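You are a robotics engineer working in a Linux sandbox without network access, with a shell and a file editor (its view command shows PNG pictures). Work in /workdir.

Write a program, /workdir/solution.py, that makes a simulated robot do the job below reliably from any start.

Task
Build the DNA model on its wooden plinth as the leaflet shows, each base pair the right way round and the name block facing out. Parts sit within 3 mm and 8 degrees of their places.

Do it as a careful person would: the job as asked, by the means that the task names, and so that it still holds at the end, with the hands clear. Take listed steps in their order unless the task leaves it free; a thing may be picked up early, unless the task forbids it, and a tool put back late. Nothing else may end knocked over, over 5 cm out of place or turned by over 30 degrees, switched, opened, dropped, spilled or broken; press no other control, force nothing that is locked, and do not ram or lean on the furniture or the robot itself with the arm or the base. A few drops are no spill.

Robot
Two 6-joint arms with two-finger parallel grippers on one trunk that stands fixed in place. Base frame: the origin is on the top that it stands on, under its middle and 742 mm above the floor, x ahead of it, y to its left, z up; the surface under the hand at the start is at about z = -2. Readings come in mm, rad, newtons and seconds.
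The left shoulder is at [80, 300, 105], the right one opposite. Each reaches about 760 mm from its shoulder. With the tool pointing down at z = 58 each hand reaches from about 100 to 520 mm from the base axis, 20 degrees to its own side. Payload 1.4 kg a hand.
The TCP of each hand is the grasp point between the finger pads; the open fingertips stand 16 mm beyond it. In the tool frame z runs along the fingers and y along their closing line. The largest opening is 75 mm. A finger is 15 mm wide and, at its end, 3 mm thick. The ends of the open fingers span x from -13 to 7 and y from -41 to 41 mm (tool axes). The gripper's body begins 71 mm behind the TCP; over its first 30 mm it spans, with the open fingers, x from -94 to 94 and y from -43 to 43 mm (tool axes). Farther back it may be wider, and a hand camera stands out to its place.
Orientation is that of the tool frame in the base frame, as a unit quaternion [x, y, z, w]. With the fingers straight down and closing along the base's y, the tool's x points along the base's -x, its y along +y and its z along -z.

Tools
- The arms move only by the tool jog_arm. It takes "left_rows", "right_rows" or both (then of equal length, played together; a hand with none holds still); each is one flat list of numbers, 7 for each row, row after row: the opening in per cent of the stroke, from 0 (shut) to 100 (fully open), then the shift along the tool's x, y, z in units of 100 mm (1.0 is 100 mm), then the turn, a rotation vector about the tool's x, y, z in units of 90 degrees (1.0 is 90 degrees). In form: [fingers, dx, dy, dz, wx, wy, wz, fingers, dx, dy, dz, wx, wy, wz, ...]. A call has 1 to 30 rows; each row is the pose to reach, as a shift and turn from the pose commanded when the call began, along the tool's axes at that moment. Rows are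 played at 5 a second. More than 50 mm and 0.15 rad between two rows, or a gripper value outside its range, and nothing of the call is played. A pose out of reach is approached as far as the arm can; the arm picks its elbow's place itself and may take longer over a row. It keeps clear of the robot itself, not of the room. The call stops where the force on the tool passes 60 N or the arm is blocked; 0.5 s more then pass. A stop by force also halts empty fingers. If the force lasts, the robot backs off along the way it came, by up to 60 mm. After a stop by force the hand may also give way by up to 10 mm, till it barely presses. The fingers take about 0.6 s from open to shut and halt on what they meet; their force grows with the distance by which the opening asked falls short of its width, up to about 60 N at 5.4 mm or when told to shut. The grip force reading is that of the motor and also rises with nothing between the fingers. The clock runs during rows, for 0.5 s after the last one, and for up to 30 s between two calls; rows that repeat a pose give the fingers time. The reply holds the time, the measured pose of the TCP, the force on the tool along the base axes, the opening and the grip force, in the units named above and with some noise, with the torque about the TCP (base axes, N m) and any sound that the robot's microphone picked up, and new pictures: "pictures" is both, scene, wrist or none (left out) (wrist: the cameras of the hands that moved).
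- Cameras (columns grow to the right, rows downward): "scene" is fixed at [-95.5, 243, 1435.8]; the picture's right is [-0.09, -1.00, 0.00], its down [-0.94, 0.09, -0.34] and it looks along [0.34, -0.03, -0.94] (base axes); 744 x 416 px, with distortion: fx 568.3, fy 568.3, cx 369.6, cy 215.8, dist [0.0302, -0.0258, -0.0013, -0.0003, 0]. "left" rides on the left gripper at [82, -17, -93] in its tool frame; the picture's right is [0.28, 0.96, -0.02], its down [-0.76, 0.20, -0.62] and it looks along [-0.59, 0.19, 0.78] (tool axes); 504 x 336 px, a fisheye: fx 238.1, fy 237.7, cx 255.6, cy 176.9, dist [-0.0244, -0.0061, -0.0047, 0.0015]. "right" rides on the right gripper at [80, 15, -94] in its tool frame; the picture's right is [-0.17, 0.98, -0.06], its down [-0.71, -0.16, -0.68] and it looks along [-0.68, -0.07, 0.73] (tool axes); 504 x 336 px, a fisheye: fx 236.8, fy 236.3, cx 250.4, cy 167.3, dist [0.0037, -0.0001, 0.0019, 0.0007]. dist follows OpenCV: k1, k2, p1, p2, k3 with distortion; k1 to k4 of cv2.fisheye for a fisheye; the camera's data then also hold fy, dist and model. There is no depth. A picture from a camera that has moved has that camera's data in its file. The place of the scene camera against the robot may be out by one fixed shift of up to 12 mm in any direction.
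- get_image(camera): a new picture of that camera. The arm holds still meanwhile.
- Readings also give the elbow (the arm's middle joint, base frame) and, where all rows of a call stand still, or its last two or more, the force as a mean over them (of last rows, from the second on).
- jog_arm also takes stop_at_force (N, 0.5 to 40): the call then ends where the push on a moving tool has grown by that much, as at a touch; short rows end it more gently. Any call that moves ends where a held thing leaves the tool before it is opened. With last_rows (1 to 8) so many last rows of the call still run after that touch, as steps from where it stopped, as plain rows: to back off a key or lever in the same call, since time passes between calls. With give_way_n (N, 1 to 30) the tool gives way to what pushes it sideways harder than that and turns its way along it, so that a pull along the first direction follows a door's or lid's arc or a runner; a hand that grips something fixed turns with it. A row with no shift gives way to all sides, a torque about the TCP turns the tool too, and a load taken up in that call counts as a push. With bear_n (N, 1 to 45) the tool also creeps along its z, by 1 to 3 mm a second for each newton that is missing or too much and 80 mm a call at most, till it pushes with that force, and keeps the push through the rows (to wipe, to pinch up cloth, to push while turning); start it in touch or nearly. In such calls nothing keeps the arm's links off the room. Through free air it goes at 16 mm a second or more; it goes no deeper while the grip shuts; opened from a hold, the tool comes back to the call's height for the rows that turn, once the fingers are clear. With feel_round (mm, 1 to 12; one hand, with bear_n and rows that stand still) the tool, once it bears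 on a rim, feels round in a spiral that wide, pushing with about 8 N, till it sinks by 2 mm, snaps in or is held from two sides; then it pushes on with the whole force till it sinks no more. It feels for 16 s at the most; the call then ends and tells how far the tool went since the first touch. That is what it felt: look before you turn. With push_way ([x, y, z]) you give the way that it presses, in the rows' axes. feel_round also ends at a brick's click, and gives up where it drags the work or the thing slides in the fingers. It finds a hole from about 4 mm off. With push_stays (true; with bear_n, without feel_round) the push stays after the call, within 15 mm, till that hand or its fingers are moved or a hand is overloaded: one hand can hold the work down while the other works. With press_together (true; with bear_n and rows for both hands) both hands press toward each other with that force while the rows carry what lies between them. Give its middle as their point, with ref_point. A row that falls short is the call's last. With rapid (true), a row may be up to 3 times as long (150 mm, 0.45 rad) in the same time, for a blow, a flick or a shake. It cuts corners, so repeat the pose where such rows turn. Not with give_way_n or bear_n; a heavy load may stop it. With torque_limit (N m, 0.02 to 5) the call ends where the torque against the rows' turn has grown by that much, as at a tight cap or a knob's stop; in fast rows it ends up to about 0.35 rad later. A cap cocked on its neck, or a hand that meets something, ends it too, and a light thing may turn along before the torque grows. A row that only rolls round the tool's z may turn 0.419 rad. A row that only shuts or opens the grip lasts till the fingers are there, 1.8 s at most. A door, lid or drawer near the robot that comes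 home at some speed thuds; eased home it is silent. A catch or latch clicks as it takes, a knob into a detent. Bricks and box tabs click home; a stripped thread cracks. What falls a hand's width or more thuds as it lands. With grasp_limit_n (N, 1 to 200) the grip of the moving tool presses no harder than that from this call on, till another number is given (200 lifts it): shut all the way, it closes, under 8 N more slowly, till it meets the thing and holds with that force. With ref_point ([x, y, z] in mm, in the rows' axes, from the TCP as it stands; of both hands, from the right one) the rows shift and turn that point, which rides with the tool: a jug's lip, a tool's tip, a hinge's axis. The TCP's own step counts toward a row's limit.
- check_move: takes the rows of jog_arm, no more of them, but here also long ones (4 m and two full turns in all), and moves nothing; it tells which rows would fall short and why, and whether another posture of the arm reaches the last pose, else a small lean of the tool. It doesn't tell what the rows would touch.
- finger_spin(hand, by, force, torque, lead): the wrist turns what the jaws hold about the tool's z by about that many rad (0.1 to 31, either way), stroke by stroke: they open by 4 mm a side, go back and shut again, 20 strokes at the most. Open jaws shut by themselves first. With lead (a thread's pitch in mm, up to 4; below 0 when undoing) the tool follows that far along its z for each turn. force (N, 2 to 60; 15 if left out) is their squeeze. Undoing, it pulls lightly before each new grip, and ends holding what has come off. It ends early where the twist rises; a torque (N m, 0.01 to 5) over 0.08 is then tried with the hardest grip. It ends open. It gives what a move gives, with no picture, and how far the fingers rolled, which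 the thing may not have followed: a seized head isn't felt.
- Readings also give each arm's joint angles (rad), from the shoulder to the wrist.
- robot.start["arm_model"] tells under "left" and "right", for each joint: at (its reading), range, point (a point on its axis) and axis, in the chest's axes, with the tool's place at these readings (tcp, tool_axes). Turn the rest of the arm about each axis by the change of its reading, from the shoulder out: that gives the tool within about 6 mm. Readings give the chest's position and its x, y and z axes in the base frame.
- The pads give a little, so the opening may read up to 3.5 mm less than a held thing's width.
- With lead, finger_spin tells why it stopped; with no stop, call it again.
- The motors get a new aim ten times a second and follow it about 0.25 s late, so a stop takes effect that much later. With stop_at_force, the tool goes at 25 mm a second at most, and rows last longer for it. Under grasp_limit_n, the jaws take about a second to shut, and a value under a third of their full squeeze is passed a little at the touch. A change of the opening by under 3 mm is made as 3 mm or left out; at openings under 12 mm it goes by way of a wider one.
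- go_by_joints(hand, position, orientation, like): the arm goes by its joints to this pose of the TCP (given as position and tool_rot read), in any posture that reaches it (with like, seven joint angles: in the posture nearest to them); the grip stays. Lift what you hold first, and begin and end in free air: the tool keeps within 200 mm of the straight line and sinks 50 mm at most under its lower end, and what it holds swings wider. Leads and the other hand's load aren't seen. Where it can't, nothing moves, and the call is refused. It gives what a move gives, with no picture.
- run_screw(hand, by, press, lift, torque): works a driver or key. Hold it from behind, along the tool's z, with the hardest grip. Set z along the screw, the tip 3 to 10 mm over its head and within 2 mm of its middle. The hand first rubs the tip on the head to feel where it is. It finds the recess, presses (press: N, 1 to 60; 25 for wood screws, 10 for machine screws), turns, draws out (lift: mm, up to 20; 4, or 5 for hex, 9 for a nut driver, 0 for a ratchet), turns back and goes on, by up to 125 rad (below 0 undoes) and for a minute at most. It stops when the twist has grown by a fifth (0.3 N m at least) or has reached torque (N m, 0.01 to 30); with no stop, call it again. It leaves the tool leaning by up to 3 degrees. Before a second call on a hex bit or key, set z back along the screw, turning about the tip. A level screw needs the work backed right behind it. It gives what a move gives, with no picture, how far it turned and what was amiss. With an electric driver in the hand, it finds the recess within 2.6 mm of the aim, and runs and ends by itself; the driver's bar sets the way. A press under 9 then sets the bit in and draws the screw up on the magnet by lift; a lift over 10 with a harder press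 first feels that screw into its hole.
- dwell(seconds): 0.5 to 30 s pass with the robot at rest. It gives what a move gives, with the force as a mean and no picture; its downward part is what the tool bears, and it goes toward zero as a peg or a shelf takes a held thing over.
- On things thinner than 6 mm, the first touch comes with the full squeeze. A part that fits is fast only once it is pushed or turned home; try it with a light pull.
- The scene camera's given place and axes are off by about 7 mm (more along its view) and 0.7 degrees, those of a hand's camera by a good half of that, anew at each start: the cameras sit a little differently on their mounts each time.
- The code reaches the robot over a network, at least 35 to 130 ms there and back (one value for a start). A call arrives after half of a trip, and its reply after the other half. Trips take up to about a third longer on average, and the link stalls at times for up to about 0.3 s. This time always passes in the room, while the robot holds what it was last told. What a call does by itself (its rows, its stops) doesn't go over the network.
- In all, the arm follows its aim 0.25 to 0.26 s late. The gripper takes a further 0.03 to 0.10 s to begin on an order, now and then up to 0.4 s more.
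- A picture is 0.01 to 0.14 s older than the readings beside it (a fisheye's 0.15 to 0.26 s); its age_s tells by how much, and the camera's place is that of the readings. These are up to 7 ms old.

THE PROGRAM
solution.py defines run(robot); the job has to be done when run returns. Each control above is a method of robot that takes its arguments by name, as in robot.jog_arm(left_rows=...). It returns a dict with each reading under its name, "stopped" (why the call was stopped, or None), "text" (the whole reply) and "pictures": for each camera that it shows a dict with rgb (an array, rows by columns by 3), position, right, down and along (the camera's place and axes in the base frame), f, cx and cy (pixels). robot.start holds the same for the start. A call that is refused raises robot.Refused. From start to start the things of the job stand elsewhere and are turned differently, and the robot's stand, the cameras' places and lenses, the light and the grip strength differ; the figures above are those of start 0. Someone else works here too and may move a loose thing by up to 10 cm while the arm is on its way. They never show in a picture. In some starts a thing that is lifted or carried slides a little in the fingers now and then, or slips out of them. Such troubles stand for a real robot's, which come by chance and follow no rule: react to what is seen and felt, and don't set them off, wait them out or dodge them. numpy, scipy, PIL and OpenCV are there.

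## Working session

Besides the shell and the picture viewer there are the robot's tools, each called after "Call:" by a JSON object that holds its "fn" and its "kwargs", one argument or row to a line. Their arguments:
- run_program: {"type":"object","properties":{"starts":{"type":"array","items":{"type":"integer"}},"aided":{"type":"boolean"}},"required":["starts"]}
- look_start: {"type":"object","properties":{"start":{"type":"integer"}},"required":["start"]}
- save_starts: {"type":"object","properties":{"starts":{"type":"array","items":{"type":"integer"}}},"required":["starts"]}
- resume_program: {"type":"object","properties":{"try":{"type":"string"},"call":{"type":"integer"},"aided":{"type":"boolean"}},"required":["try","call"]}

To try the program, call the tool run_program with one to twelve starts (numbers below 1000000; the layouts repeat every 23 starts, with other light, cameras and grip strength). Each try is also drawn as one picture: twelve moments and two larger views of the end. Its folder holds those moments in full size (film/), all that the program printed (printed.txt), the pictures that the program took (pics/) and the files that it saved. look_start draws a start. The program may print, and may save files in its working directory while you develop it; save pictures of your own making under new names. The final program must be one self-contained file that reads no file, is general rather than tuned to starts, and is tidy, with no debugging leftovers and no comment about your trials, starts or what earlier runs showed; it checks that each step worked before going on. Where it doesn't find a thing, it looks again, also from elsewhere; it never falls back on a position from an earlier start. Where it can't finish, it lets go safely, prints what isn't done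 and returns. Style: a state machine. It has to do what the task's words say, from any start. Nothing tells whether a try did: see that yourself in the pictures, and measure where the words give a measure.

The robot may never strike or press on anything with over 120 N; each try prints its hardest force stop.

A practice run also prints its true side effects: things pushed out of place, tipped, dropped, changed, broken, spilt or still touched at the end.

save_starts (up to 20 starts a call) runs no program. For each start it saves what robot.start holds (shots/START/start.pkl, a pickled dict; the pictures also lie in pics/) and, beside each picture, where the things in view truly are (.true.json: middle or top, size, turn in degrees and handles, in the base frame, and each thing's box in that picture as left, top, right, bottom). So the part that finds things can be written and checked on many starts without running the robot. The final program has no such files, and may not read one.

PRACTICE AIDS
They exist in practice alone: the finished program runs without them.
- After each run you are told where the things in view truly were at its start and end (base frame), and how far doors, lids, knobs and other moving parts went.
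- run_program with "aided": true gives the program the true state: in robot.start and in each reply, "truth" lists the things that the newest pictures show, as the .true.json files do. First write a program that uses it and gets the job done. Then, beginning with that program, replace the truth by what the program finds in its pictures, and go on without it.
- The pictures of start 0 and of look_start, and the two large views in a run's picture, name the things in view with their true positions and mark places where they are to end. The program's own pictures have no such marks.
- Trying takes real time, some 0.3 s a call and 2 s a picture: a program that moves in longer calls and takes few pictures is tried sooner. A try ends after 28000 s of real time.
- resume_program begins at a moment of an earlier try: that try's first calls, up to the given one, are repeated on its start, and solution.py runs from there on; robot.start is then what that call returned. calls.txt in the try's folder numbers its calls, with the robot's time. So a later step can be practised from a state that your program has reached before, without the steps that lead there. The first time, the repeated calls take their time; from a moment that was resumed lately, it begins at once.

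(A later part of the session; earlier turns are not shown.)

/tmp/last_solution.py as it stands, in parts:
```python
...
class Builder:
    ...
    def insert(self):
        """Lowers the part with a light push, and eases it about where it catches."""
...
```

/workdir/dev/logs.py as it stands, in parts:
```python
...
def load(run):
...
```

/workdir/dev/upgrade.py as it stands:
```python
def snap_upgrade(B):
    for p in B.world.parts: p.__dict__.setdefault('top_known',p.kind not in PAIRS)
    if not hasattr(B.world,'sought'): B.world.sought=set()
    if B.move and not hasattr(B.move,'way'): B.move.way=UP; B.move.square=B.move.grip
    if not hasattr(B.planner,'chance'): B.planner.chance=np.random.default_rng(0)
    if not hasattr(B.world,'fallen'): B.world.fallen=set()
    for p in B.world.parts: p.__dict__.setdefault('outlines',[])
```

```bash
cd /workdir && cat src/m_skills* && cat dev/logs.py dev/cur.py dev/snap.py | head -120
```

```text
# ---------------------------------------------------------------------------
# Moving and looking
# ---------------------------------------------------------------------------


class Setback(Exception):
    """A step did not work out; the state machine decides how to go on."""


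def straight(A, B, step):
    """Poses from A to B, at most step mm or half as many degrees apart."""
    twist = to_twist(inverse(A) @ B)
    count = int(max(np.linalg.norm(twist[:3]), 2 * np.linalg.norm(twist[3:]) / DEG) / step) + 1
    return [A @ from_twist(twist * k / count) for k in range(1, count + 1)]


class Body:
    """The robot's two arms and eyes, working on the shared picture of the world."""

    def __init__(self, robot):
        self.world = World([Arm(robot, side) for side in ("left", "right")], robot.start)
        self.robot, self.hands, self.chance = robot, self.world.hands, np.random.default_rng(0)
        self.looks = [Look(self.world, hand, robot.start["pictures"][hand.arm.side]) for hand in self.hands]

    def sees(self, part):
        return part in self.looks[-1].fits

    def perform(self, scripts, look=False):
        rest = 1 if look else 0
        reply = play(self.robot, {hand.arm: script + script[-1:] * rest for hand, script in scripts.items()}, look)
        for hand in scripts:
            hand.follow()
        if reply["stopped"]:
            raise Setback("the arm was stopped: " + reply["stopped"])
        for hand in scripts if look else ():
            if self.world.handled:
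                self.world.belief.widen(self.world.handled, self.world.leeway(self.world.handled, 0.3, 0.3))
            self.looks = self.looks[-15:] + [Look(self.world, hand, reply["pictures"][hand.arm.side])]

    def riders(self, hand, gap):
        beads, load = hand_beads(hand, gap, 12), self.world.load_of(hand)
        if load:
            beads = np.vstack([beads, carried(load.local, load.shape.beads(12) * self.world.size)])
        return beads

    def set_out(self, hand, posture, opening=None, look=False, onward=()):
        """Goes to a posture if there is a clear way to it and on to further ones; tells whether it did."""
        arm = hand.arm
        if not arm.in_step:
            arm.get_in_step()
            hand.follow()
        opening = arm.opening if opening is None else opening
        goal = posture.clip(arm.kin.low + 0.03, arm.kin.high - 0.03)
        room, riders = Room(self.world, hand), self.riders(hand, max(opening, arm.gap))
        under_way, on_arrival = opening, []
        if opening > arm.opening + 1 and room.gaps(arm.read[None], riders, 12)[0, 0] < 11:
            under_way, on_arrival, riders = arm.opening, [(goal, opening)] * 3, self.riders(hand, arm.gap)
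        hand.bound_for = hand.chain([goal, *onward][-1])[0]
        for margin in (18, 30, 45):
            way = Route(room, goal, riders, margin).find(self.chance)
            if way is None:
                break
            barred = arm.barred([*way, *onward], opening + 4)
            if not barred:
                stride = 28 if self.world.load_of(hand) else 38
                self.perform({hand: [(each, under_way) for each in arm.paced(way, stride)] + on_arrival}, look)
                return True
            if barred == "goal":
                break
        return False

    def travel(self, hand, posture, opening=None, look=False):
        if not self.set_out(hand, posture, opening, look):
            raise Setback("there is no clear way for the %s arm" % hand.arm.side)

    def make_way_for(self, hand):
        """Sends every other hand to rest."""
        for other in self.hands:
            if other is not hand and np.abs(other.arm.aim - other.rest).max() > 0.05:
                self.travel(other, other.rest)

    def glide(self, hand, targets, grip, step, look=False, touching=False):
        """Takes a gripped frame straight through poses, making up for each joint's dead travel.

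        In free air the way starts where the hand is. In touch it starts where the hand was bound
        for, so that the push does not build up from call to call.
        """
        arm = hand.arm
        start = hand.bound_for if touching else hand.jaws.pose()
        way = [start @ inverse(grip)]
        for target in targets:
            way += straight(way[-1], target, step)
        dead = (arm.STICKING - hand.linkage.values[6:12]).clip(0)
        stray = (0.0 if touching else 0.5) * (arm.aim - arm.lag - arm.read)
        at, aim, heading, script = hand.posture_for(start)[0], arm.aim, arm.lag / arm.STICKING, []
        for posture in hand.reach(np.array(way[1:]), grip)[0]:
            change = posture - at
            moving = (np.abs(change) > 8e-4) | (change * heading > 0.6 * np.abs(change))
            aim = aim + moving * (change - stray + (np.sign(change) - heading) * dead)
            at, heading, stray = at + moving * change, np.where(moving, np.sign(change), heading), stray * ~moving
            script.append((aim.clip(arm.kin.low + 0.01, arm.kin.high - 0.01), arm.opening))
        hand.bound_for = hand.chain(at)[0]
        self.perform({hand: script}, look)

    def rise(self, hand, height, way=UP, look=False):
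        tips = shift(z=14)
        self.glide(hand, [shift(*height * way) @ hand.jaws.pose() @ tips], inverse(tips), 8, look)

    def push(self, hand, forces):
        """Adds these downward forces, one for each row, to the hand's push. A stop takes the push off."""
        arm = hand.arm
        play(self.robot, {arm: [(arm.aim + arm.bearing_down(arm.read, force), arm.opening) for force in forces]})
        if not arm.in_step:
            hand.troubles.append(hand.bound_for)
            arm.get_in_step()
        hand.follow()

    def set_jaws(self, hand, opening, look=False):
        self.perform({hand: [(hand.arm.aim, opening)] * 3}, look)

    def put_down_here(self, hand):
        """Lowers the load until it rests on whatever is under it, and lets go."""
        load, before = self.world.load_of(hand), np.inf
        while self.world.floor + 1 < load.pose()[2, 3] < before - 2:
            before = load.pose()[2, 3]
            self.rise(hand, -7)
        self.set_jaws(hand, hand.arm.gap + JAW_PLAY)
        self.world.lose(load)
        self.rise(hand, PICK_HOVER)

    def view_merits(self, hand, cameras, points, normals, distance):
        """For each camera pose and point: how squarely and closely the point would show."""
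        picture = Picture(self.robot.start["pictures"][hand.arm.side])
        sight = points - cameras[:, None, :3, 3]
        seen, far = sight @ cameras[:, :3, :3], np.linalg.norm(sight, axis=2)
        back = inverse(hand.camera.local)
        fingers = [(FINGERS[side], back @ shift(y=side * FULL_GAP / 2), 1.0) for side in FINGERS]
        free = (picture.materials(fingers, 8) == TABLE).astype(np.float32)
        free = cv2.erode(free, np.ones((7, 7), np.uint8), borderValue=0)
        shown = cv2.remap(free, picture.pixels(seen).astype(np.float32) / 8 - 0.5, None, cv2.INTER_LINEAR)
        squareness = (-1.3 * (sight * normals).sum(2) / far).clip(0, 1)
        # The helix hides a point whose line of sight passes nearer to its axis than the point lies.
        to_peak = self.world.peak() - points
        share = (sight * to_peak)[..., :2].sum(2) / (sight[..., :2] ** 2).sum(2)
        passing = to_peak - share.clip(-1, 0)[..., None] * sight
        shown *= (passing[..., 2] < 0) | (np.linalg.norm(passing[..., :2], axis=2)
                                          > np.minimum(np.linalg.norm(to_peak[:, :2], axis=1) - 20, 75))
        return shown * squareness * np.minimum(1.0, distance / far) ** 3

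    def free_postures(self, hand, most_lean, most_sideways, count):
        """Postures, drawn at random, that hold the hand well clear of everything."""
        bearing, radius, z, lean, sideways, roll = self.chance.uniform(
            (-1.5, 130, 60, -0.2, -most_sideways, -1.6), (1.5, 540, 330, most_lean, most_sideways, 1.6),
            (count, 6)).T
        R = about(2, bearing) @ about(1, -lean) @ about(0, sideways) @ about(2, roll) @ DOWN[:3, :3]
        p = np.c_[hand.arm.kin.base[:2] + np.c_[radius * np.cos(bearing), radius * np.sin(bearing)], z]
        postures, slack = hand.posture_for(poses(R, p))
        postures = postures[slack > 0.1]
        room = Room(self.world, hand, other_at_rest=True)
        return postures[(room.gaps(postures, hand_beads(hand, FULL_GAP, 40), 36) > (35, 18, 35)).all(1)]

    def view(self, points, normals, weights, distance):
        """Looks at points from where most of their weight shows; returns how well each did."""
        options = []
        for hand in self.hands:
            postures = self.free_postures(hand, 1.2, 0.5, 1500)
            merits = self.view_merits(hand, hand.chain(postures)[0] @ hand.camera.local, points, normals, distance)
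            worth = merits @ weights / (20 + np.abs(postures - hand.arm.aim).sum(1))
            options += [(worth[k], hand, postures[k], merits[k]) for k in np.argsort(-worth)[:3]]
        for _, hand, posture, merits in sorted(options, key=lambda option: -option[0]):
            self.make_way_for(hand)
            if self.set_out(hand, posture, FULL_GAP, look=True):
                return merits
        raise Setback("there is no clear way to a place to look from")

    def view_anew(self, part):
        """Looks at a part from an open side other than the last."""
        middle = self.world.middle_of(part)
        # Only a low view tells the cap's dome from its foot.
        slopes = (0.0, 0.2) if part.kind is CAP and not part.top_known else (0.5, 1.5)
        normals = np.vstack([about(2, np.arange(0, 360, 30) * DEG) @ unit(np.array([1, 0, up])) for up in slopes])
        others = [(each.shape, shift(*-middle) @ each.pose(), self.world.size)
                  for each in self.world.parts if each is not part]
        last = unit(self.looks[-1].camera()[:3, 3] - middle)
        weights = (trace(others, normals)[1] < 0) - 2 * (normals @ last).clip(0) ** 4
        self.view(np.tile(middle, (len(normals), 1)), normals, weights + 0.1, 200)

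    def present(self, hand, part):
        """Turns the underside of a held part to the other hand's camera, low over the table."""
        viewer = self.world.other(hand)
        holds, views = self.free_postures(hand, 2.0, 1.4, 5000), self.free_postures(viewer, 1.5, 1.0, 2500)
        places = hand.chain(holds)[0] @ part.local
        low = (places[:, 2, 3] < 180) & (np.abs(places[:, 1, 3]) < 300) & self.world.is_table(places[:, :2, 3])
        holds, places = holds[low], places[low]
        cameras = viewer.chain(views)[0] @ viewer.camera.local
        worth = self.view_merits(viewer, cameras, places[:, :3, 3], -0.7 * places[:, :3, 2], 150) ** 2
        worth /= 100 + places[:, 2, 3]
        for view, hold in zip(*np.unravel_index(np.argsort(-worth, axis=None)[:3000], worth.shape)):
            own = arm_beads(hand, holds[hold], self.riders(hand, hand.arm.gap))
            other = arm_beads(viewer, views[view], self.riders(viewer, FULL_GAP))
            if ((cdist(own[:, :3], other[:, :3]) - own[:, 3:] - other[:, 3]).min() > 45
                    and self.set_out(hand, holds[hold])):
                self.travel(viewer, views[view], FULL_GAP, look=True)
                return
        raise Setback("the hands cannot meet to look under the %s" % part.kind.name)


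import pickle,glob,cv2,numpy as np,os
class Lazy(dict):
    def __missing__(s,k):
        if k!='rgb': raise KeyError(k)
        im=cv2.imread(s['file'])[:,:,::-1].copy(); assert im.sum()==s['sum'],s['file']
        return im
def load(run):
    d=run if os.path.isdir(run) else '/workdir/runs/'+run
    L=pickle.load(open(d+'/log.pkl','rb'))
    F={c:sorted(glob.glob(f'{d}/pics/*_{c}.png'),key=lambda f:int(os.path.basename(f).split('_')[0])) for c in('left','right','scene')}
    for i,(n,k,o) in list(enumerate(L))[::-1]:
        if isinstance(o,dict):
            for c,p in o['pictures'].items(): o['pictures'][c]=Lazy(p,file=F[c].pop())
    return L
# exec this: current source + helpers to load snapshots and feed logged calls
import os,sys,glob,time,io
os.environ['OMP_NUM_THREADS']=os.environ['OPENBLAS_NUM_THREADS']='1'
sys.path.insert(0,'/workdir/dev')
from logs import load
import snapio
for f in sorted(glob.glob('/workdir/src/*.py'))+['/workdir/dev/rec.py','/workdir/dev/upgrade.py']: exec(compile(open(f).read(),f,'exec'))
_s=open('/workdir/dev/lib.py').read(); exec(_s[_s.index('def draw'):])
def opened(run,call):
    global REC,L
    L=load(run)
    class REC:
        start=last=L[0][2]; log=[0]*call; check_move=lambda **k:{'text':''}
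        class Refused(Exception): pass
    return snapio.snap_load(globals(),f'/workdir/view/snap_{run}_{call}.pkl')
def feed(B,i,widen=False):
    n,k,o=L[i]; REC.log=[0]*(i+1); look=None
    if n=='check_move': return
    for h in B.world.hands:
        a=h.arm; old=a.read; a.note(o); a.lag=(a.lag+a.read-old).clip(-a.STICKING,a.STICKING); a.aim=a.read; h.follow()
        if a.side in o['pictures'] and widen: W=B.world; W.belief.widen(W.handled,W.leeway(W.handled,0.3,0.3))
        if a.side in o['pictures']: look=Look(B.world,h,o['pictures'][a.side]); B.body.looks.append(look)
    return look
# snap.py RUN call...: pickles the Builder as it is just before each of these calls is made
import sys,io; sys.path.insert(0,'/workdir/dev')
import replay as rp, snapio, os
run=sys.argv[1]; calls=list(map(int,sys.argv[2:])); GG={}
old=rp.Replay.__getattr__
def ga(s,n):
    f=old(s,n)
    def g(**k):
        if s.i+1 in calls: snapio.snap_save(GG['G'],s,f'/workdir/view/snap_{os.path.basename(run)}_{s.i+1}.pkl')
        return f(**k)
    return g
rp.Replay.__getattr__=ga; sys.stdout=io.StringIO()
rp.replay(run,upto=max(calls)-1,hook=lambda G,R,l:GG.update(G=G))
```

```bash
cd /workdir && cat src/g_arm* && grep -n "opened" runs/048_start303/trace.txt | head -40
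```

```text
# ---------------------------------------------------------------------------
# Driving an arm
# ---------------------------------------------------------------------------

FULL_GAP = 75.0
DOWN = np.diag([-1.0, 1.0, -1.0, 1.0])


class Arm:
    """Keeps one arm's readings and the posture it was last told, and turns postures into rows."""

    # Friction leaves each joint about this far short of its aim.
    STICKING = np.array([1.8, 4.8, 4.6, 4.5, 2.6, 2.3]) * 1e-3
    # How hard each joint pulls toward its aim, in N mm for a rad.
    STIFFNESS = np.array([80, 80, 80, 10, 10, 10]) * 1e3

    def __init__(self, robot, side):
        self.robot, self.side = robot, side
        self.kin = Kinematics(robot.start, side)
        self.note(robot.start)
        self.aim, self.lag, self.opening = self.read, np.zeros(6), FULL_GAP
        self.in_step = False

    def note(self, reply):
        quaternion = reply[self.side + "_tool_rot"]
        self.tool = pose(Rotation.from_quat(quaternion).as_matrix(), reply[self.side + "_position"])
        self.read = self.kin.solve(self.tool)[0]
        self.gap, self.joint_angles = reply[self.side + "_finger_gap"], reply[self.side + "_joint angles"]
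        self.force = np.array(reply[self.side + "_contact_force"], float)

    def get_in_step(self):
        """Rows count from the commanded pose; only a move to an absolute pose makes it known."""
        for margin in (0.05, 0.15, 0.3):
            posture = self.read.clip(self.kin.low + margin, self.kin.high - margin)
            T = self.kin.tool(posture)
            try:
                reply = self.robot.go_by_joints(
                    hand=self.side, position=T[:3, 3].tolist(), like=list(self.joint_angles),
                    orientation=Rotation.from_matrix(T[:3, :3]).as_quat().tolist())
            except self.robot.Refused:
                continue
            self.note(reply)
            self.in_step = not reply["stopped"]
            self.aim = posture if self.in_step else self.read
            return

    def paced(self, postures, stride):
        """The way through the postures, in rows of at most stride mm that start and end gently."""
        corners = np.vstack([self.aim, postures])
        shares = np.linspace(0, 1, 9)[1:, None, None]
        fine = corners[:-1] + shares * np.diff(corners, axis=0)
        fine = np.vstack([self.aim, fine.transpose(1, 0, 2).reshape(-1, 6)])
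        T = self.kin.tool(fine)
        step = np.maximum(np.linalg.norm(np.diff(T[:, :3, 3], axis=0), axis=1),
                          200 * np.linalg.norm(np.diff(T[:, :3, :3], axis=0), axis=(1, 2)))
        gone = np.r_[0.0, np.cumsum(step + 1e-9)]
        for count in itertools.count(1):
            speeds = np.minimum(np.arange(1, count + 1), np.arange(count, 0, -1)).clip(0, 3) / 3
            if speeds.sum() * stride >= gone[-1]:
                break
        marks = np.cumsum(speeds) / speeds.sum() * gone[-1]
        return list(np.transpose([np.interp(marks, gone, joint) for joint in fine.T]))

    def bearing_down(self, posture, force):
        """How far beyond a posture the joints must aim for the TCP to push straight down."""
        return -force * self.kin.jacobian(posture, self.kin.tool(posture)[:3, 3])[2] / self.STIFFNESS

    def rows(self, script):
        back, rows, turned = inverse(self.kin.tool(self.aim)), [], np.zeros(3)
        for posture, opening in script:
            moved, shortest = to_twist(back @ self.kin.tool(posture)).reshape(2, 3)
            beyond_half_turn = np.linalg.norm(shortest - turned) > 4
            turned = shortest - 2 * np.pi * unit(shortest) if beyond_half_turn else shortest
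            rows += [100 * min(opening / FULL_GAP, 1), *moved / 100, *turned / (90 * DEG)]
        return [float(value) for value in rows]

    def barred(self, postures, opening):
        """Whether the robot's guard against meeting itself bars the "way" through postures, or its "goal"."""
        rows = self.rows([(posture, opening) for posture in postures[::-1 - len(postures) // 30][::-1]])
        text = self.robot.check_move(**{self.side + "_rows": rows})["text"]
        if "would meet" not in text:
            return None
        return "goal" if "no clear posture" in text else "way"

    def played(self, script, reply):
        self.note(reply)
        for posture, self.opening in script:
            self.lag = (self.lag + posture - self.aim).clip(-self.STICKING, self.STICKING)
            self.aim = posture
        if reply["stopped"]:
            self.aim, self.in_step = self.read, False


def play(robot, scripts, look=False):
    """Plays a list of (posture, opening) on each arm at once, and returns the last reply."""
    length = max(len(script) for script in scripts.values())
    for first in range(0, length, 30):
        pieces = {arm: (script + script[-1:] * length)[first:min(first + 30, length)]
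                  for arm, script in scripts.items()}
        call = {"pictures": "wrist"} if look and first + 30 >= length else {}
        reply = robot.jog_arm(**call, **{arm.side + "_rows": arm.rows(pieces[arm]) for arm in pieces})
        if "out of reach" in reply["text"]:
            reply = {**reply, "stopped": reply["stopped"] or "a row fell short"}
        for arm in pieces:
            arm.played(pieces[arm], reply)
        if reply["stopped"]:
            break
    return reply


23:  [38] opened rung -0.17 True 
32:  [51] opened A-T pair -0.48 True 
40:  [63] opened rung -0.15 True 
49:  [76] opened A-T pair 0.07 True 
57:  [88] opened rung -0.12 True 
67:  [102] opened G-C pair -0.38 True 
75:  [114] opened rung 1.17 True 
84:  [127] opened G-C pair -0.14 True 
92:  [141] opened rung 0.64 True 
102:  [156] opened G-C pair 4.67 True 
103:  [158] opened G-C pair -0.67 True 
115:  [175] opened rung -1.29 True 
121:  [187] opened A-T pair 0.09 True 
131:  [202] opened A-T pair -0.10 True 
141:  [218] opened rung 0.01 True 
152:  [234] opened A-T pair 3.55 True 
161:  [249] opened rung 0.64 True 
176:  [272] opened A-T pair -0.27 True 
185:  [287] opened rung 0.52 True 
203:  [309] opened G-C pair -0.00 True 
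212:  [322] opened G-C pair -4.08 True 
```

```bash
cd /workdir && cat > /tmp/t1.py <<'E'
import sys; sys.path.insert(0,'/workdir/dev')
from logs import load
import numpy as np
np.set_printoptions(precision=1,suppress=True)
for run,c in [('048_start303',156),('048_start304',105),('048_start5016',114),('048_start5016',193),('048_start301',160),('048_start5058',65),('048_start303',322)]:
    L=load(run); print(run,c)
    for i in range(c-3,c+4):
        n,k,o=L[i]
        if not isinstance(o,dict) or n!='jog_arm': continue
        side='left' if 'left_rows' in k else 'right'
        tr=o.get('truth')
        top=None
        if tr:
            if isinstance(tr,dict): tr=sum([v if isinstance(v,list) else [] for v in tr.values()],[])
            p=np.array(o[side+'_position'])
            c2=[t for t in tr if 'pair' in t['name'] and 'centre' in t]
            if c2: top=max(c2,key=lambda t:t['centre'][2])
        print(' ',i,side,np.array(o[side+'_position']),np.array(o[side+'_contact_force']),o[side+'_finger_gap'],list(o['pictures']),(top['name'],top['centre'],top.get('yaw'),top.get('tilt')) if top else '')
E
python /tmp/t1.py; sed -n 96,106p runs/048_start303/trace.txt
```

```text
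048_start303 156
  153 right [ 337.2 -135.   143.7] [-0.7 -1.4  0.2] 20.1 [] ('yellow and blue base pair', [336.0, -136.0, 131.0], 35.0, 0)
  154 right [ 336.6 -134.9  136.3] [1.1 0.1 0.3] 20.1 [] ('yellow and blue base pair', [336.0, -136.0, 124.0], 35.0, 0)
  155 right [ 335.9 -134.9  131.8] [0.4 0.6 0.2] 20.1 ['right'] ('yellow and blue base pair', [335.0, -136.0, 120.0], 35.0, 0)
  156 right [ 335.8 -135.2  131.6] [1.6 0.2 1.9] 33.0 ['right'] ('yellow and blue base pair', [332.0, -133.0, 120.0], 35.0, 4)
  157 right [ 335.7 -135.1  132.2] [-0.6  0.4  0.4] 20.1 [] ('yellow and blue base pair', [335.0, -137.0, 120.0], 35.0, 1)
  158 right [ 335.7 -135.2  131.7] [0.2 0.  1.7] 33.2 ['right'] ('yellow and blue base pair', [332.0, -133.0, 121.0], 35.0, 4)
  159 right [ 336.  -134.9  159.1] [-0.7 -1.3 -0.2] 33.2 ['right'] ('yellow and blue base pair', [335.0, -136.0, 120.0], 35.0, 0)
048_start304 105
  102 right [ 222.  -231.9  105.9] [ 0.8 -0.3  1. ] 19.9 [] ('yellow and blue base pair', [223.0, -231.0, 91.0], -42.0, 0)
  103 right [ 221.8 -231.5  100.7] [-0.1 -0.3  0.9] 19.9 [] ('yellow and blue base pair', [223.0, -231.0, 86.0], -42.0, 0)
  104 right [ 221.6 -231.3  100.6] [-0.1  0.2  1.4] 19.9 ['right'] ('yellow and blue base pair', [222.0, -230.0, 86.0], -42.0, 0)
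  105 right [ 221.1 -230.4  100.6] [ 1.4 -0.1  2.4] 33.8 ['right'] ('yellow and blue base pair', [218.0, -233.0, 88.0], -42.0, 5)
  106 right [ 220.7 -230.9  100.8] [ 0.  -0.4  1.6] 19.9 [] ('yellow and blue base pair', [222.0, -230.0, 86.0], -42.0, 0)
  107 right [ 220.4 -229.8  101. ] [0.5 0.7 2.8] 33.8 ['right'] ('yellow and blue base pair', [219.0, -232.0, 87.0], -42.0, 4)
  108 right [ 220.3 -230.1  127.3] [ 0.4 -0.2  0.2] 33.8 ['right'] ('yellow and blue base pair', [223.0, -230.0, 86.0], -42.0, 0)
048_start5016 114
  111 right [ 297.3 -193.3  105.5] [-0.6 -0.5  0.2] 20.4 [] ('yellow and blue base pair', [298.0, -190.0, 94.0], 3.0, 0)
  112 right [ 296.8 -193.1   99. ] [ 0.4 -0.3  1.4] 20.4 [] ('yellow and blue base pair', [298.0, -189.0, 88.0], 3.0, 0)
  113 right [ 296.9 -193.2   98.8] [ 0.2 -0.3  2.8] 20.4 ['right'] ('yellow and blue base pair', [298.0, -189.0, 88.0], 3.0, 0)
  114 right [ 297.2 -192.9   98.2] [1.3 1.1 2.2] 33.2 ['right'] ('yellow and blue base pair', [298.0, -194.0, 90.0], 3.0, 13)
  115 right [ 297.2 -193.4  125.6] [ 0.   0.  -0.6] 33.2 ['right'] ('yellow and blue base pair', [298.0, -190.0, 88.0], 4.0, 0)
  117 right [ 527.6 -210.1   54.8] [-3.4 -0.4 -1.5] 28.4 ['right'] ('yellow and blue base pair', [298.0, -190.0, 88.0], 4.0, 0)
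048_start5016 193
  190 right [ 299.8 -191.9  156.8] [-0.8  0.1 -0.6] 20.4 [] ('green and red base pair', [298.0, -190.0, 146.0], -69.0, 0)
  191 right [ 299.4 -191.8  152.4] [1.4 0.4 1.6] 20.4 [] ('green and red base pair', [298.0, -190.0, 142.0], -69.0, 1)
  192 right [ 299.3 -191.7  152.3] [ 0.3 -0.4  3.2] 20.4 ['right'] ('green and red base pair', [298.0, -190.0, 142.0], -69.0, 1)
  193 right [ 300.3 -191.3  152.1] [0.3 0.6 1. ] 34.2 ['right'] ('green and red base pair', [294.0, -191.0, 142.0], -69.0, 3)
  194 right [ 298.8 -191.5  152.6] [ 0.9 -0.9  1.1] 20.4 [] ('green and red base pair', [297.0, -189.0, 142.0], -69.0, 1)
  195 right [ 300.  -191.2  152.1] [-0.3  0.2  0.6] 33.6 ['right'] ('green and red base pair', [298.0, -190.0, 142.0], -69.0, 0)
  196 right [ 299.7 -192.3  177.8] [-0.3  0.7  0.3] 33.6 ['right'] ('green and red base pair', [298.0, -190.0, 142.0], -69.0, 0)
048_start301 160
  157 right [ 297.8 -196.8  141.1] [ 0.6 -0.7 -0.3] 20.4 [] ('yellow and blue base pair', [299.0, -189.0, 129.0], -105.0, 0)
  158 right [ 297.7 -196.6  135.4] [0.7 0.1 1. ] 20.4 [] ('yellow and blue base pair', [299.0, -189.0, 124.0], -105.0, 0)
  159 right [ 297.8 -196.8  135.2] [0.4 0.  3.1] 20.4 ['right'] ('yellow and blue base pair', [299.0, -189.0, 124.0], -105.0, 0)
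  160 right [ 298.  -196.9  135.2] [ 0.  -0.5  2.7] 34.3 ['right'] ('yellow and blue base pair', [294.0, -189.0, 125.0], -105.0, 3)
  161 right [ 298.3 -197.5  135.3] [ 1.  -0.3  1.6] 20.4 [] ('yellow and blue base pair', [299.0, -191.0, 124.0], -105.0, 1)
  162 right [ 298.5 -197.6  135.4] [ 0.  -0.6  0.8] 34.3 ['right'] ('yellow and blue base pair', [294.0, -190.0, 125.0], -105.0, 4)
  163 right [ 298.4 -197.6  161.4] [-0.6 -0.3 -0.8] 34.3 ['right'] ('yellow and blue base pair', [298.0, -190.0, 124.0], -105.0, 0)
048_start5058 65
  62 left [306.1 192.7  80.4] [-0.1  1.2  0.7] 22.4 [] ('green and red base pair', [304.0, 191.0, 70.0], -116.0, 0)
  63 left [305.6 192.   72. ] [-0.6  1.  -0.1] 22.4 [] ('green and red base pair', [304.0, 191.0, 61.0], -116.0, 0)
  64 left [306.  191.7  68.2] [1.  0.4 4.4] 22.4 ['left'] ('green and red base pair', [304.0, 190.0, 58.0], -116.0, 0)
  65 left [309.4 190.   68.5] [ 1.1 -0.3  1.9] 36.2 ['left'] ('green and red base pair', [304.0, 191.0, 58.0], -115.0, 0)
  66 left [306.1 192.1  68.4] [0.  0.1 0.7] 22.4 [] ('green and red base pair', [304.0, 191.0, 58.0], -116.0, 0)
  67 left [306.1 192.   66.2] [ 0.   1.1 -0.6] 36.5 ['left'] ('green and red base pair', [304.0, 191.0, 58.0], -116.0, 0)
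  68 left [306.2 192.9  94. ] [ 0.3 -0.1  0.1] 36.5 ['left'] ('green and red base pair', [304.0, 191.0, 58.0], -116.0, 0)
048_start303 322
  319 right [ 334.  -134.5  215.2] [ 1.5  0.5 -0.1] 19.9 [] ('green and red base pair', [336.0, -136.0, 173.0], -37.0, 0)
  320 right [ 333.6 -134.9  206.8] [0.2 0.9 1.6] 19.9 [] ('green and red base pair', [336.0, -136.0, 173.0], -37.0, 0)
  321 right [ 333.6 -135.1  203.6] [1.2 0.  0.8] 19.9 ['right'] ('green and red base pair', [336.0, -136.0, 173.0], -37.0, 0)
  322 right [ 333.8 -135.   203.6] [0.7 0.6 1.2] 33.8 ['right'] ('green and red base pair', [336.0, -139.0, 173.0], -37.0, 2)
  323 right [ 335.5 -133.6  230.6] [ 0.3  0.6 -0.5] 33.8 ['right'] ('green and red base pair', [336.0, -137.0, 173.0], -37.0, 0)
  325 right [ 463.6 -419.5   48.9] [0.  1.1 0.9] 41.0 ['right'] ('green and red base pair', [336.0, -137.0, 173.0], -37.0, 0)
  [146] approach [-0.73 -1.07 35.42] F [-1.3 -0.1 -0.1] q 0.95/202 0.00/0!
  [147] approach [1.43 0.49 0.6 ] F [0.7 0.4 0.7] q 0.85/226 -!
  [152] align [-0.22 -0.14 19.07] [-0.06  0.1  -0.05] F [-0.3  0.6  0.4] q 0.82/174 0.81/93
  [154] insert 4.40 [ 0.06 -0.78  3.99] [0.05 0.03 0.15] F [1.1 0.1 0.3] q 0.82/174 0.81/93
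  [155] insert -3.00 [-0.4   0.01  0.15] [-0.03 -0.46  0.17] F [0.4 0.6 0.2] q 0.82/140 0.84/93
  [156] slid G-C pair 0.27 0.81 [-0.59  4.21  0.26] [-2.8  -1.15 -0.36] 
  [156] opened G-C pair 4.67 True 
  [158] opened G-C pair -0.67 True 
  [159] slid G-C pair 0.39 1.00 [ 0.74 -3.58 -0.51] [ 2.15  0.78 -0.25] 
  [159] released [-0.41  0.41  0.41] [-1.07 -0.3  -0.43] [0.24 0.81] F [-0.7 -1.3 -0.2] q 1.00/158 0.86/114
  [159] direct cost 4.89 ideal 0.11 
```

```bash
cd /workdir && cat > /tmp/t2.py <<'E'
import sys; sys.path.insert(0,'/workdir/dev')
from logs import load
import numpy as np
np.set_printoptions(precision=1,suppress=True)
for run,c in [('048_start303',156),('048_start304',105),('048_start5016',114),('048_start301',160),('048_start5058',65)]:
    L=load(run); print(run,c)
    for i in (c-1,c):
        n,k,o=L[i]
        side='left' if 'left_rows' in k else 'right'
        tr=o.get('truth'); p=np.array(o[side+'_position'])
        c2=[t for t in tr if 'centre' in t and np.linalg.norm(np.array(t['centre'][:2])-p[:2])<15]
        c2.sort(key=lambda t:t['centre'][2])
        from scipy.spatial.transform import Rotation as R
        M=R.from_quat(o[side+'_tool_rot']).as_matrix()
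        print(' ',i,o['pictures'][side]['file'].split('/')[-1],'z',M[:,2].round(2).tolist(),'y',M[:,1].round(2).tolist(),[(t['name'][-4:],[int(v) for v in t['centre']],t.get('yaw'),t.get('tilt')) for t in c2[-4:]])
E
python /tmp/t2.py; cat src/c_kit.py
```

```text
048_start303 156
  155 191_right.png z [0.09, 0.06, -0.99] y [-0.6, 0.8, -0.0] [('pair', [335, -136, 84], 143.0, 0), ('pair', [335, -136, 102], 179.0, 0), ('rung', [335, -136, 118], 35.0, 0), ('pair', [335, -136, 120], 35.0, 0)]
  156 192_right.png z [0.09, 0.06, -0.99] y [-0.6, 0.8, -0.0] [('pair', [334, -135, 85], 143.0, 3), ('pair', [333, -134, 103], 179.0, 4), ('rung', [332, -133, 119], 35.0, 4), ('pair', [332, -133, 120], 35.0, 4)]
048_start304 105
  104 132_right.png z [-0.24, 0.15, -0.96] y [0.66, 0.75, -0.05] [('rung', [222, -231, 67], 102.0, 0), ('pair', [222, -231, 69], 102.0, 0), ('rung', [222, -230, 85], -42.0, 0), ('pair', [222, -230, 86], -42.0, 0)]
  105 133_right.png z [-0.24, 0.16, -0.96] y [0.66, 0.75, -0.04] [('rung', [220, -232, 69], 102.0, 5), ('pair', [220, -232, 70], 102.0, 5), ('rung', [219, -233, 86], -42.0, 5), ('pair', [218, -233, 88], -42.0, 5)]
048_start5016 114
  113 143_right.png z [0.13, -0.0, -0.99] y [-0.02, 1.0, -0.01] [('rung', [298, -190, 68], -33.0, 0), ('pair', [298, -190, 70], 148.0, 0), ('rung', [298, -190, 86], -177.0, 0), ('pair', [298, -189, 88], 3.0, 0)]
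  114 144_right.png z [0.13, -0.0, -0.99] y [-0.02, 1.0, -0.0] [('rung', [298, -191, 69], -33.0, 3), ('pair', [299, -191, 70], 148.0, 3), ('rung', [298, -194, 89], -177.0, 13), ('pair', [298, -194, 90], 3.0, 13)]
048_start301 160
  159 196_right.png z [-0.02, 0.07, -1.0] y [-0.96, 0.29, 0.04] [('rung', [299, -190, 86], -177.0, 0), ('pair', [299, -190, 88], 3.0, 0), ('rung', [299, -190, 104], -141.0, 0), ('pair', [299, -189, 124], -105.0, 0)]
  160 197_right.png z [-0.01, 0.07, -1.0] y [-0.96, 0.29, 0.03] [('rung', [297, -189, 87], -177.0, 3), ('pair', [297, -190, 88], 3.0, 3), ('rung', [296, -189, 105], -141.0, 3), ('pair', [294, -189, 125], -105.0, 3)]
048_start5058 65
  64 084_left.png z [-0.08, -0.09, -0.99] y [0.89, -0.46, -0.03] [('inth', [304, 191, 22], -96.0, 0), ('rung', [304, 191, 56], -116.0, 0), ('pair', [304, 190, 58], -116.0, 0)]
  65 086_left.png z [-0.06, -0.1, -0.99] y [0.89, -0.46, -0.01] [('inth', [304, 191, 22], -96.0, 0), ('rung', [304, 191, 56], -116.0, 0), ('pair', [304, 191, 58], -115.0, 0)]
# ---------------------------------------------------------------------------
# The kit at its nominal size, and the gripper
# ---------------------------------------------------------------------------

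# Where the strand's first base points on the plinth, and how the helix goes on from there.
FIRST_TURN, TWIST, RISE = -20 * DEG, 36 * DEG, 18.7
HUB_HEIGHT, PAIR_HEIGHT, PEG_TOP = 9.7, 8.1, 25.8
PLINTH_TOP, PLINTH_HUB, FRAME_Y = 20.8, 46.1, -53.0
CAP_MIDDLE = 11.0
# The cap can rest on its foot, on its dome or on its side.
CAP_LIES = np.vstack([about(0, np.array([0, np.pi])), about(2, np.arange(0, 360, 30) * DEG) @ about(0, np.pi / 2)])


def rung_shape():
    solids = [(lathe((15, 0), (15, HUB_HEIGHT)), GREY), (peg(8, 5, HUB_HEIGHT, PEG_TOP, 1.9), GREY)]
    balls = []
    sugar, phosphate = (55, 0, 9.5), (52.6, 16.05, 18.45)
    backbone = [(54.15, -9.95, 3.9), sugar, phosphate, (50.1, 22.8, 22.2)]
    for T in (turn(), turn(z=np.pi)):
        solids.append((apply(T, box(12, 55, -3.9, 3.9, 2.0, 7.7)), GREY))
        solids += [(apply(T, rod(a, b, 3.5)), PURPLE) for a, b in zip(backbone, backbone[1:])]
        balls += [(apply(T, sugar), 8.1, PURPLE), (apply(T, phosphate), 5.65, ORANGE)]
    return Shape(solids, balls)


def pair_shape(long_colour, short_colour):
    def end(x):
        outline = ((abs(x), 10.8), (37, 10.8), (43.75, 5.8))
        return np.vstack([box(a, a, -b, b, 0, PAIR_HEIGHT) for a, b in outline]) * (np.sign(x), 1, 1)

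    walls = ((-8.3, 8.3, 5.4, 10.8), (-8.3, 8.3, -10.8, -5.4), (-12, -8.3, -10.8, 10.8))
    return Shape([(end(8.3), long_colour), (end(-12), short_colour)]
                 + [(box(*wall, 0, PAIR_HEIGHT), long_colour) for wall in walls])


def plinth_shape():
    slab = np.vstack([peg(69.6, 69.6, 4.5, PLINTH_TOP, 1.5), rectangle(-65, 65, -65, 65, 0)])
    disc = lathe((29.8, PLINTH_TOP), (29.8, 23.3), (28.05, 28.9), sides=32)
    frame = ((-39.8, 39.8, 8.55, 12.4), (-39.8, 39.8, -12.4, -8.55), (35.9, 39.8, -8.55, 8.55),
             (-39.8, -35.9, -8.55, 8.55))
    return Shape([(slab, WOOD), (disc, STEEL), (lathe((15.05, 28.9), (15.05, PLINTH_HUB)), GREY),
                  (apply(turn(z=FIRST_TURN - TWIST), peg(8, 5.1, PLINTH_HUB, 52.7, 1.6)), GREY)]
                 + [(box(*wall, PLINTH_TOP, 26.3) + (0, FRAME_Y, 0), STEEL) for wall in frame])


def finger_shape(side):
    """A finger in the tool's axes with its pad at y = 0, and the gripper's body behind it."""
    sections = [rectangle(-5.4, 6.3, 0, 2.7, 16), rectangle(-28.9, 5.7, 0.8, 7.6, -10.7),
                rectangle(-62.3, 7.1, 3.4, 23, -47.5)]
    solids = [(sections[0] + sections[1], FINGER), (sections[1] + sections[2], FINGER),
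              (box(-64, 8, -1, 27, -75, -46), UNKNOWN), (box(-94, 8, -45, 28, -100, -59), UNKNOWN)]
    return Shape([(np.multiply(corners, (1, side, 1)), material) for corners, material in solids])


class Kind:
    """A sort of part.

    symmetry, fit_symmetry: the turn about its z after which it looks, and sits, the same.
    patches: (material, middle, least and most area) of the colour patches that betray it.
    grips: for each turn of the jaws about its z, in degrees, its width between them.
    tip_height: how far the fingertips stay above its foot.
    handles: boxes, each with the axes along which the jaws can pinch it, however the part lies.
    """

    def __init__(self, name, shape, symmetries, patches, grips=None, tip_height=0.0, handles=()):
        self.name, self.shape, self.patches = name, shape, patches
        self.symmetry, self.fit_symmetry = np.multiply(symmetries, DEG)
        self.grips, self.tip_height, self.handles = grips, tip_height, handles


def pair_kind(name, long_colour, short_colour):
    patches = [(long_colour, (17, 0, 6), 250, 2500), (short_colour, (-27, 0, 6), 150, 1500)]
    return Kind(name, pair_shape(long_colour, short_colour), (360, 360), patches, {0: 21.6, 180: 21.6}, 1.7,
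                [(box(-37, 37, -10.8, 10.8, 0, PAIR_HEIGHT), "yz")])


RUNG = Kind("rung", rung_shape(), (180, 180), [(PURPLE, (55, 0, 10), 70, 700)],
            {0: 10, 90: 16, 180: 10, 270: 16}, HUB_HEIGHT + 2.5,
            [(box(-8, 8, -5, 5, HUB_HEIGHT, 24), "xy"), (box(-46, 46, -3.9, 3.9, 2.0, 7.7), "yz")])
PAIR_AT, PAIR_GC = pair_kind("A-T pair", GREEN, RED), pair_kind("G-C pair", YELLOW, BLUE)
PLINTH = Kind("plinth", plinth_shape(), (360, 360), [(WOOD, (0, 0, 14), 4000, 30000)])
BLOCK = Kind("name block", Shape([(box(-35, 35, -8, 8, 0, 18.9), WHITE)]), (180, 360), [],
             {0: 16, 180: 16}, 9.0, [(box(-35, 35, -8, 8, 0, 18.9), "xyz")])
CAP = Kind("cap", Shape([(lathe((14.6, 0), (14.6, 15.8), (11.9, 20.5), (6, 23.6)), BLACK)]), (0.1, 180),
           [(BLACK, (0, 0, CAP_MIDDLE), 350, 1300)], dict.fromkeys(range(0, 360, 30), 29.2), 4.0,
           [(box(-14.6, 14.6, -3, 3, 0, 15.8), "x"), (box(-3, 3, -14.6, 14.6, 0, 15.8), "y"),
            (box(-4, 4, -4, 4, 0, 23.6), "z")])
PAIRS = (PAIR_AT, PAIR_GC)
KINDS = (PLINTH, RUNG, PAIR_AT, PAIR_GC, CAP, BLOCK)
FINGERS = {side: finger_shape(side) for side in (1, -1)}


class Step:
    """One part to add, and its place on the plinth.

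    snug: how far above its place the part binds, so that it has to be pressed from there on.
    entry: from how far above that its seat guides it.
    under: the step that adds its seat.
    """

    def __init__(self, name, kind, place, entry, under=None, snug=0.0):
        self.name, self.kind, self.place = name, kind, place
        self.entry, self.under, self.snug, self.part = entry, under, snug, None


def leaflet_steps(strand):
    steps, rung = [Step("name block", BLOCK, shift(0, FRAME_Y, PLINTH_TOP), 5.5)], None
    place = shift(z=PLINTH_HUB) @ turn(z=FIRST_TURN)
    for layer, base in enumerate(strand, 1):
        rung = Step("rung %d" % layer, RUNG, place, PEG_TOP - RISE, rung)
        way_round = turn(z=0 if base in "AG" else np.pi)
        steps += [rung, Step("base pair %d" % layer, PAIR_AT if base in "AT" else PAIR_GC,
                             place @ shift(z=HUB_HEIGHT) @ way_round, PEG_TOP - HUB_HEIGHT, rung)]
        place = place @ shift(z=RISE) @ turn(z=TWIST)
    return steps + [Step("cap", CAP, rung.place @ shift(z=RISE), 2.3, rung, snug=4.7)]
```

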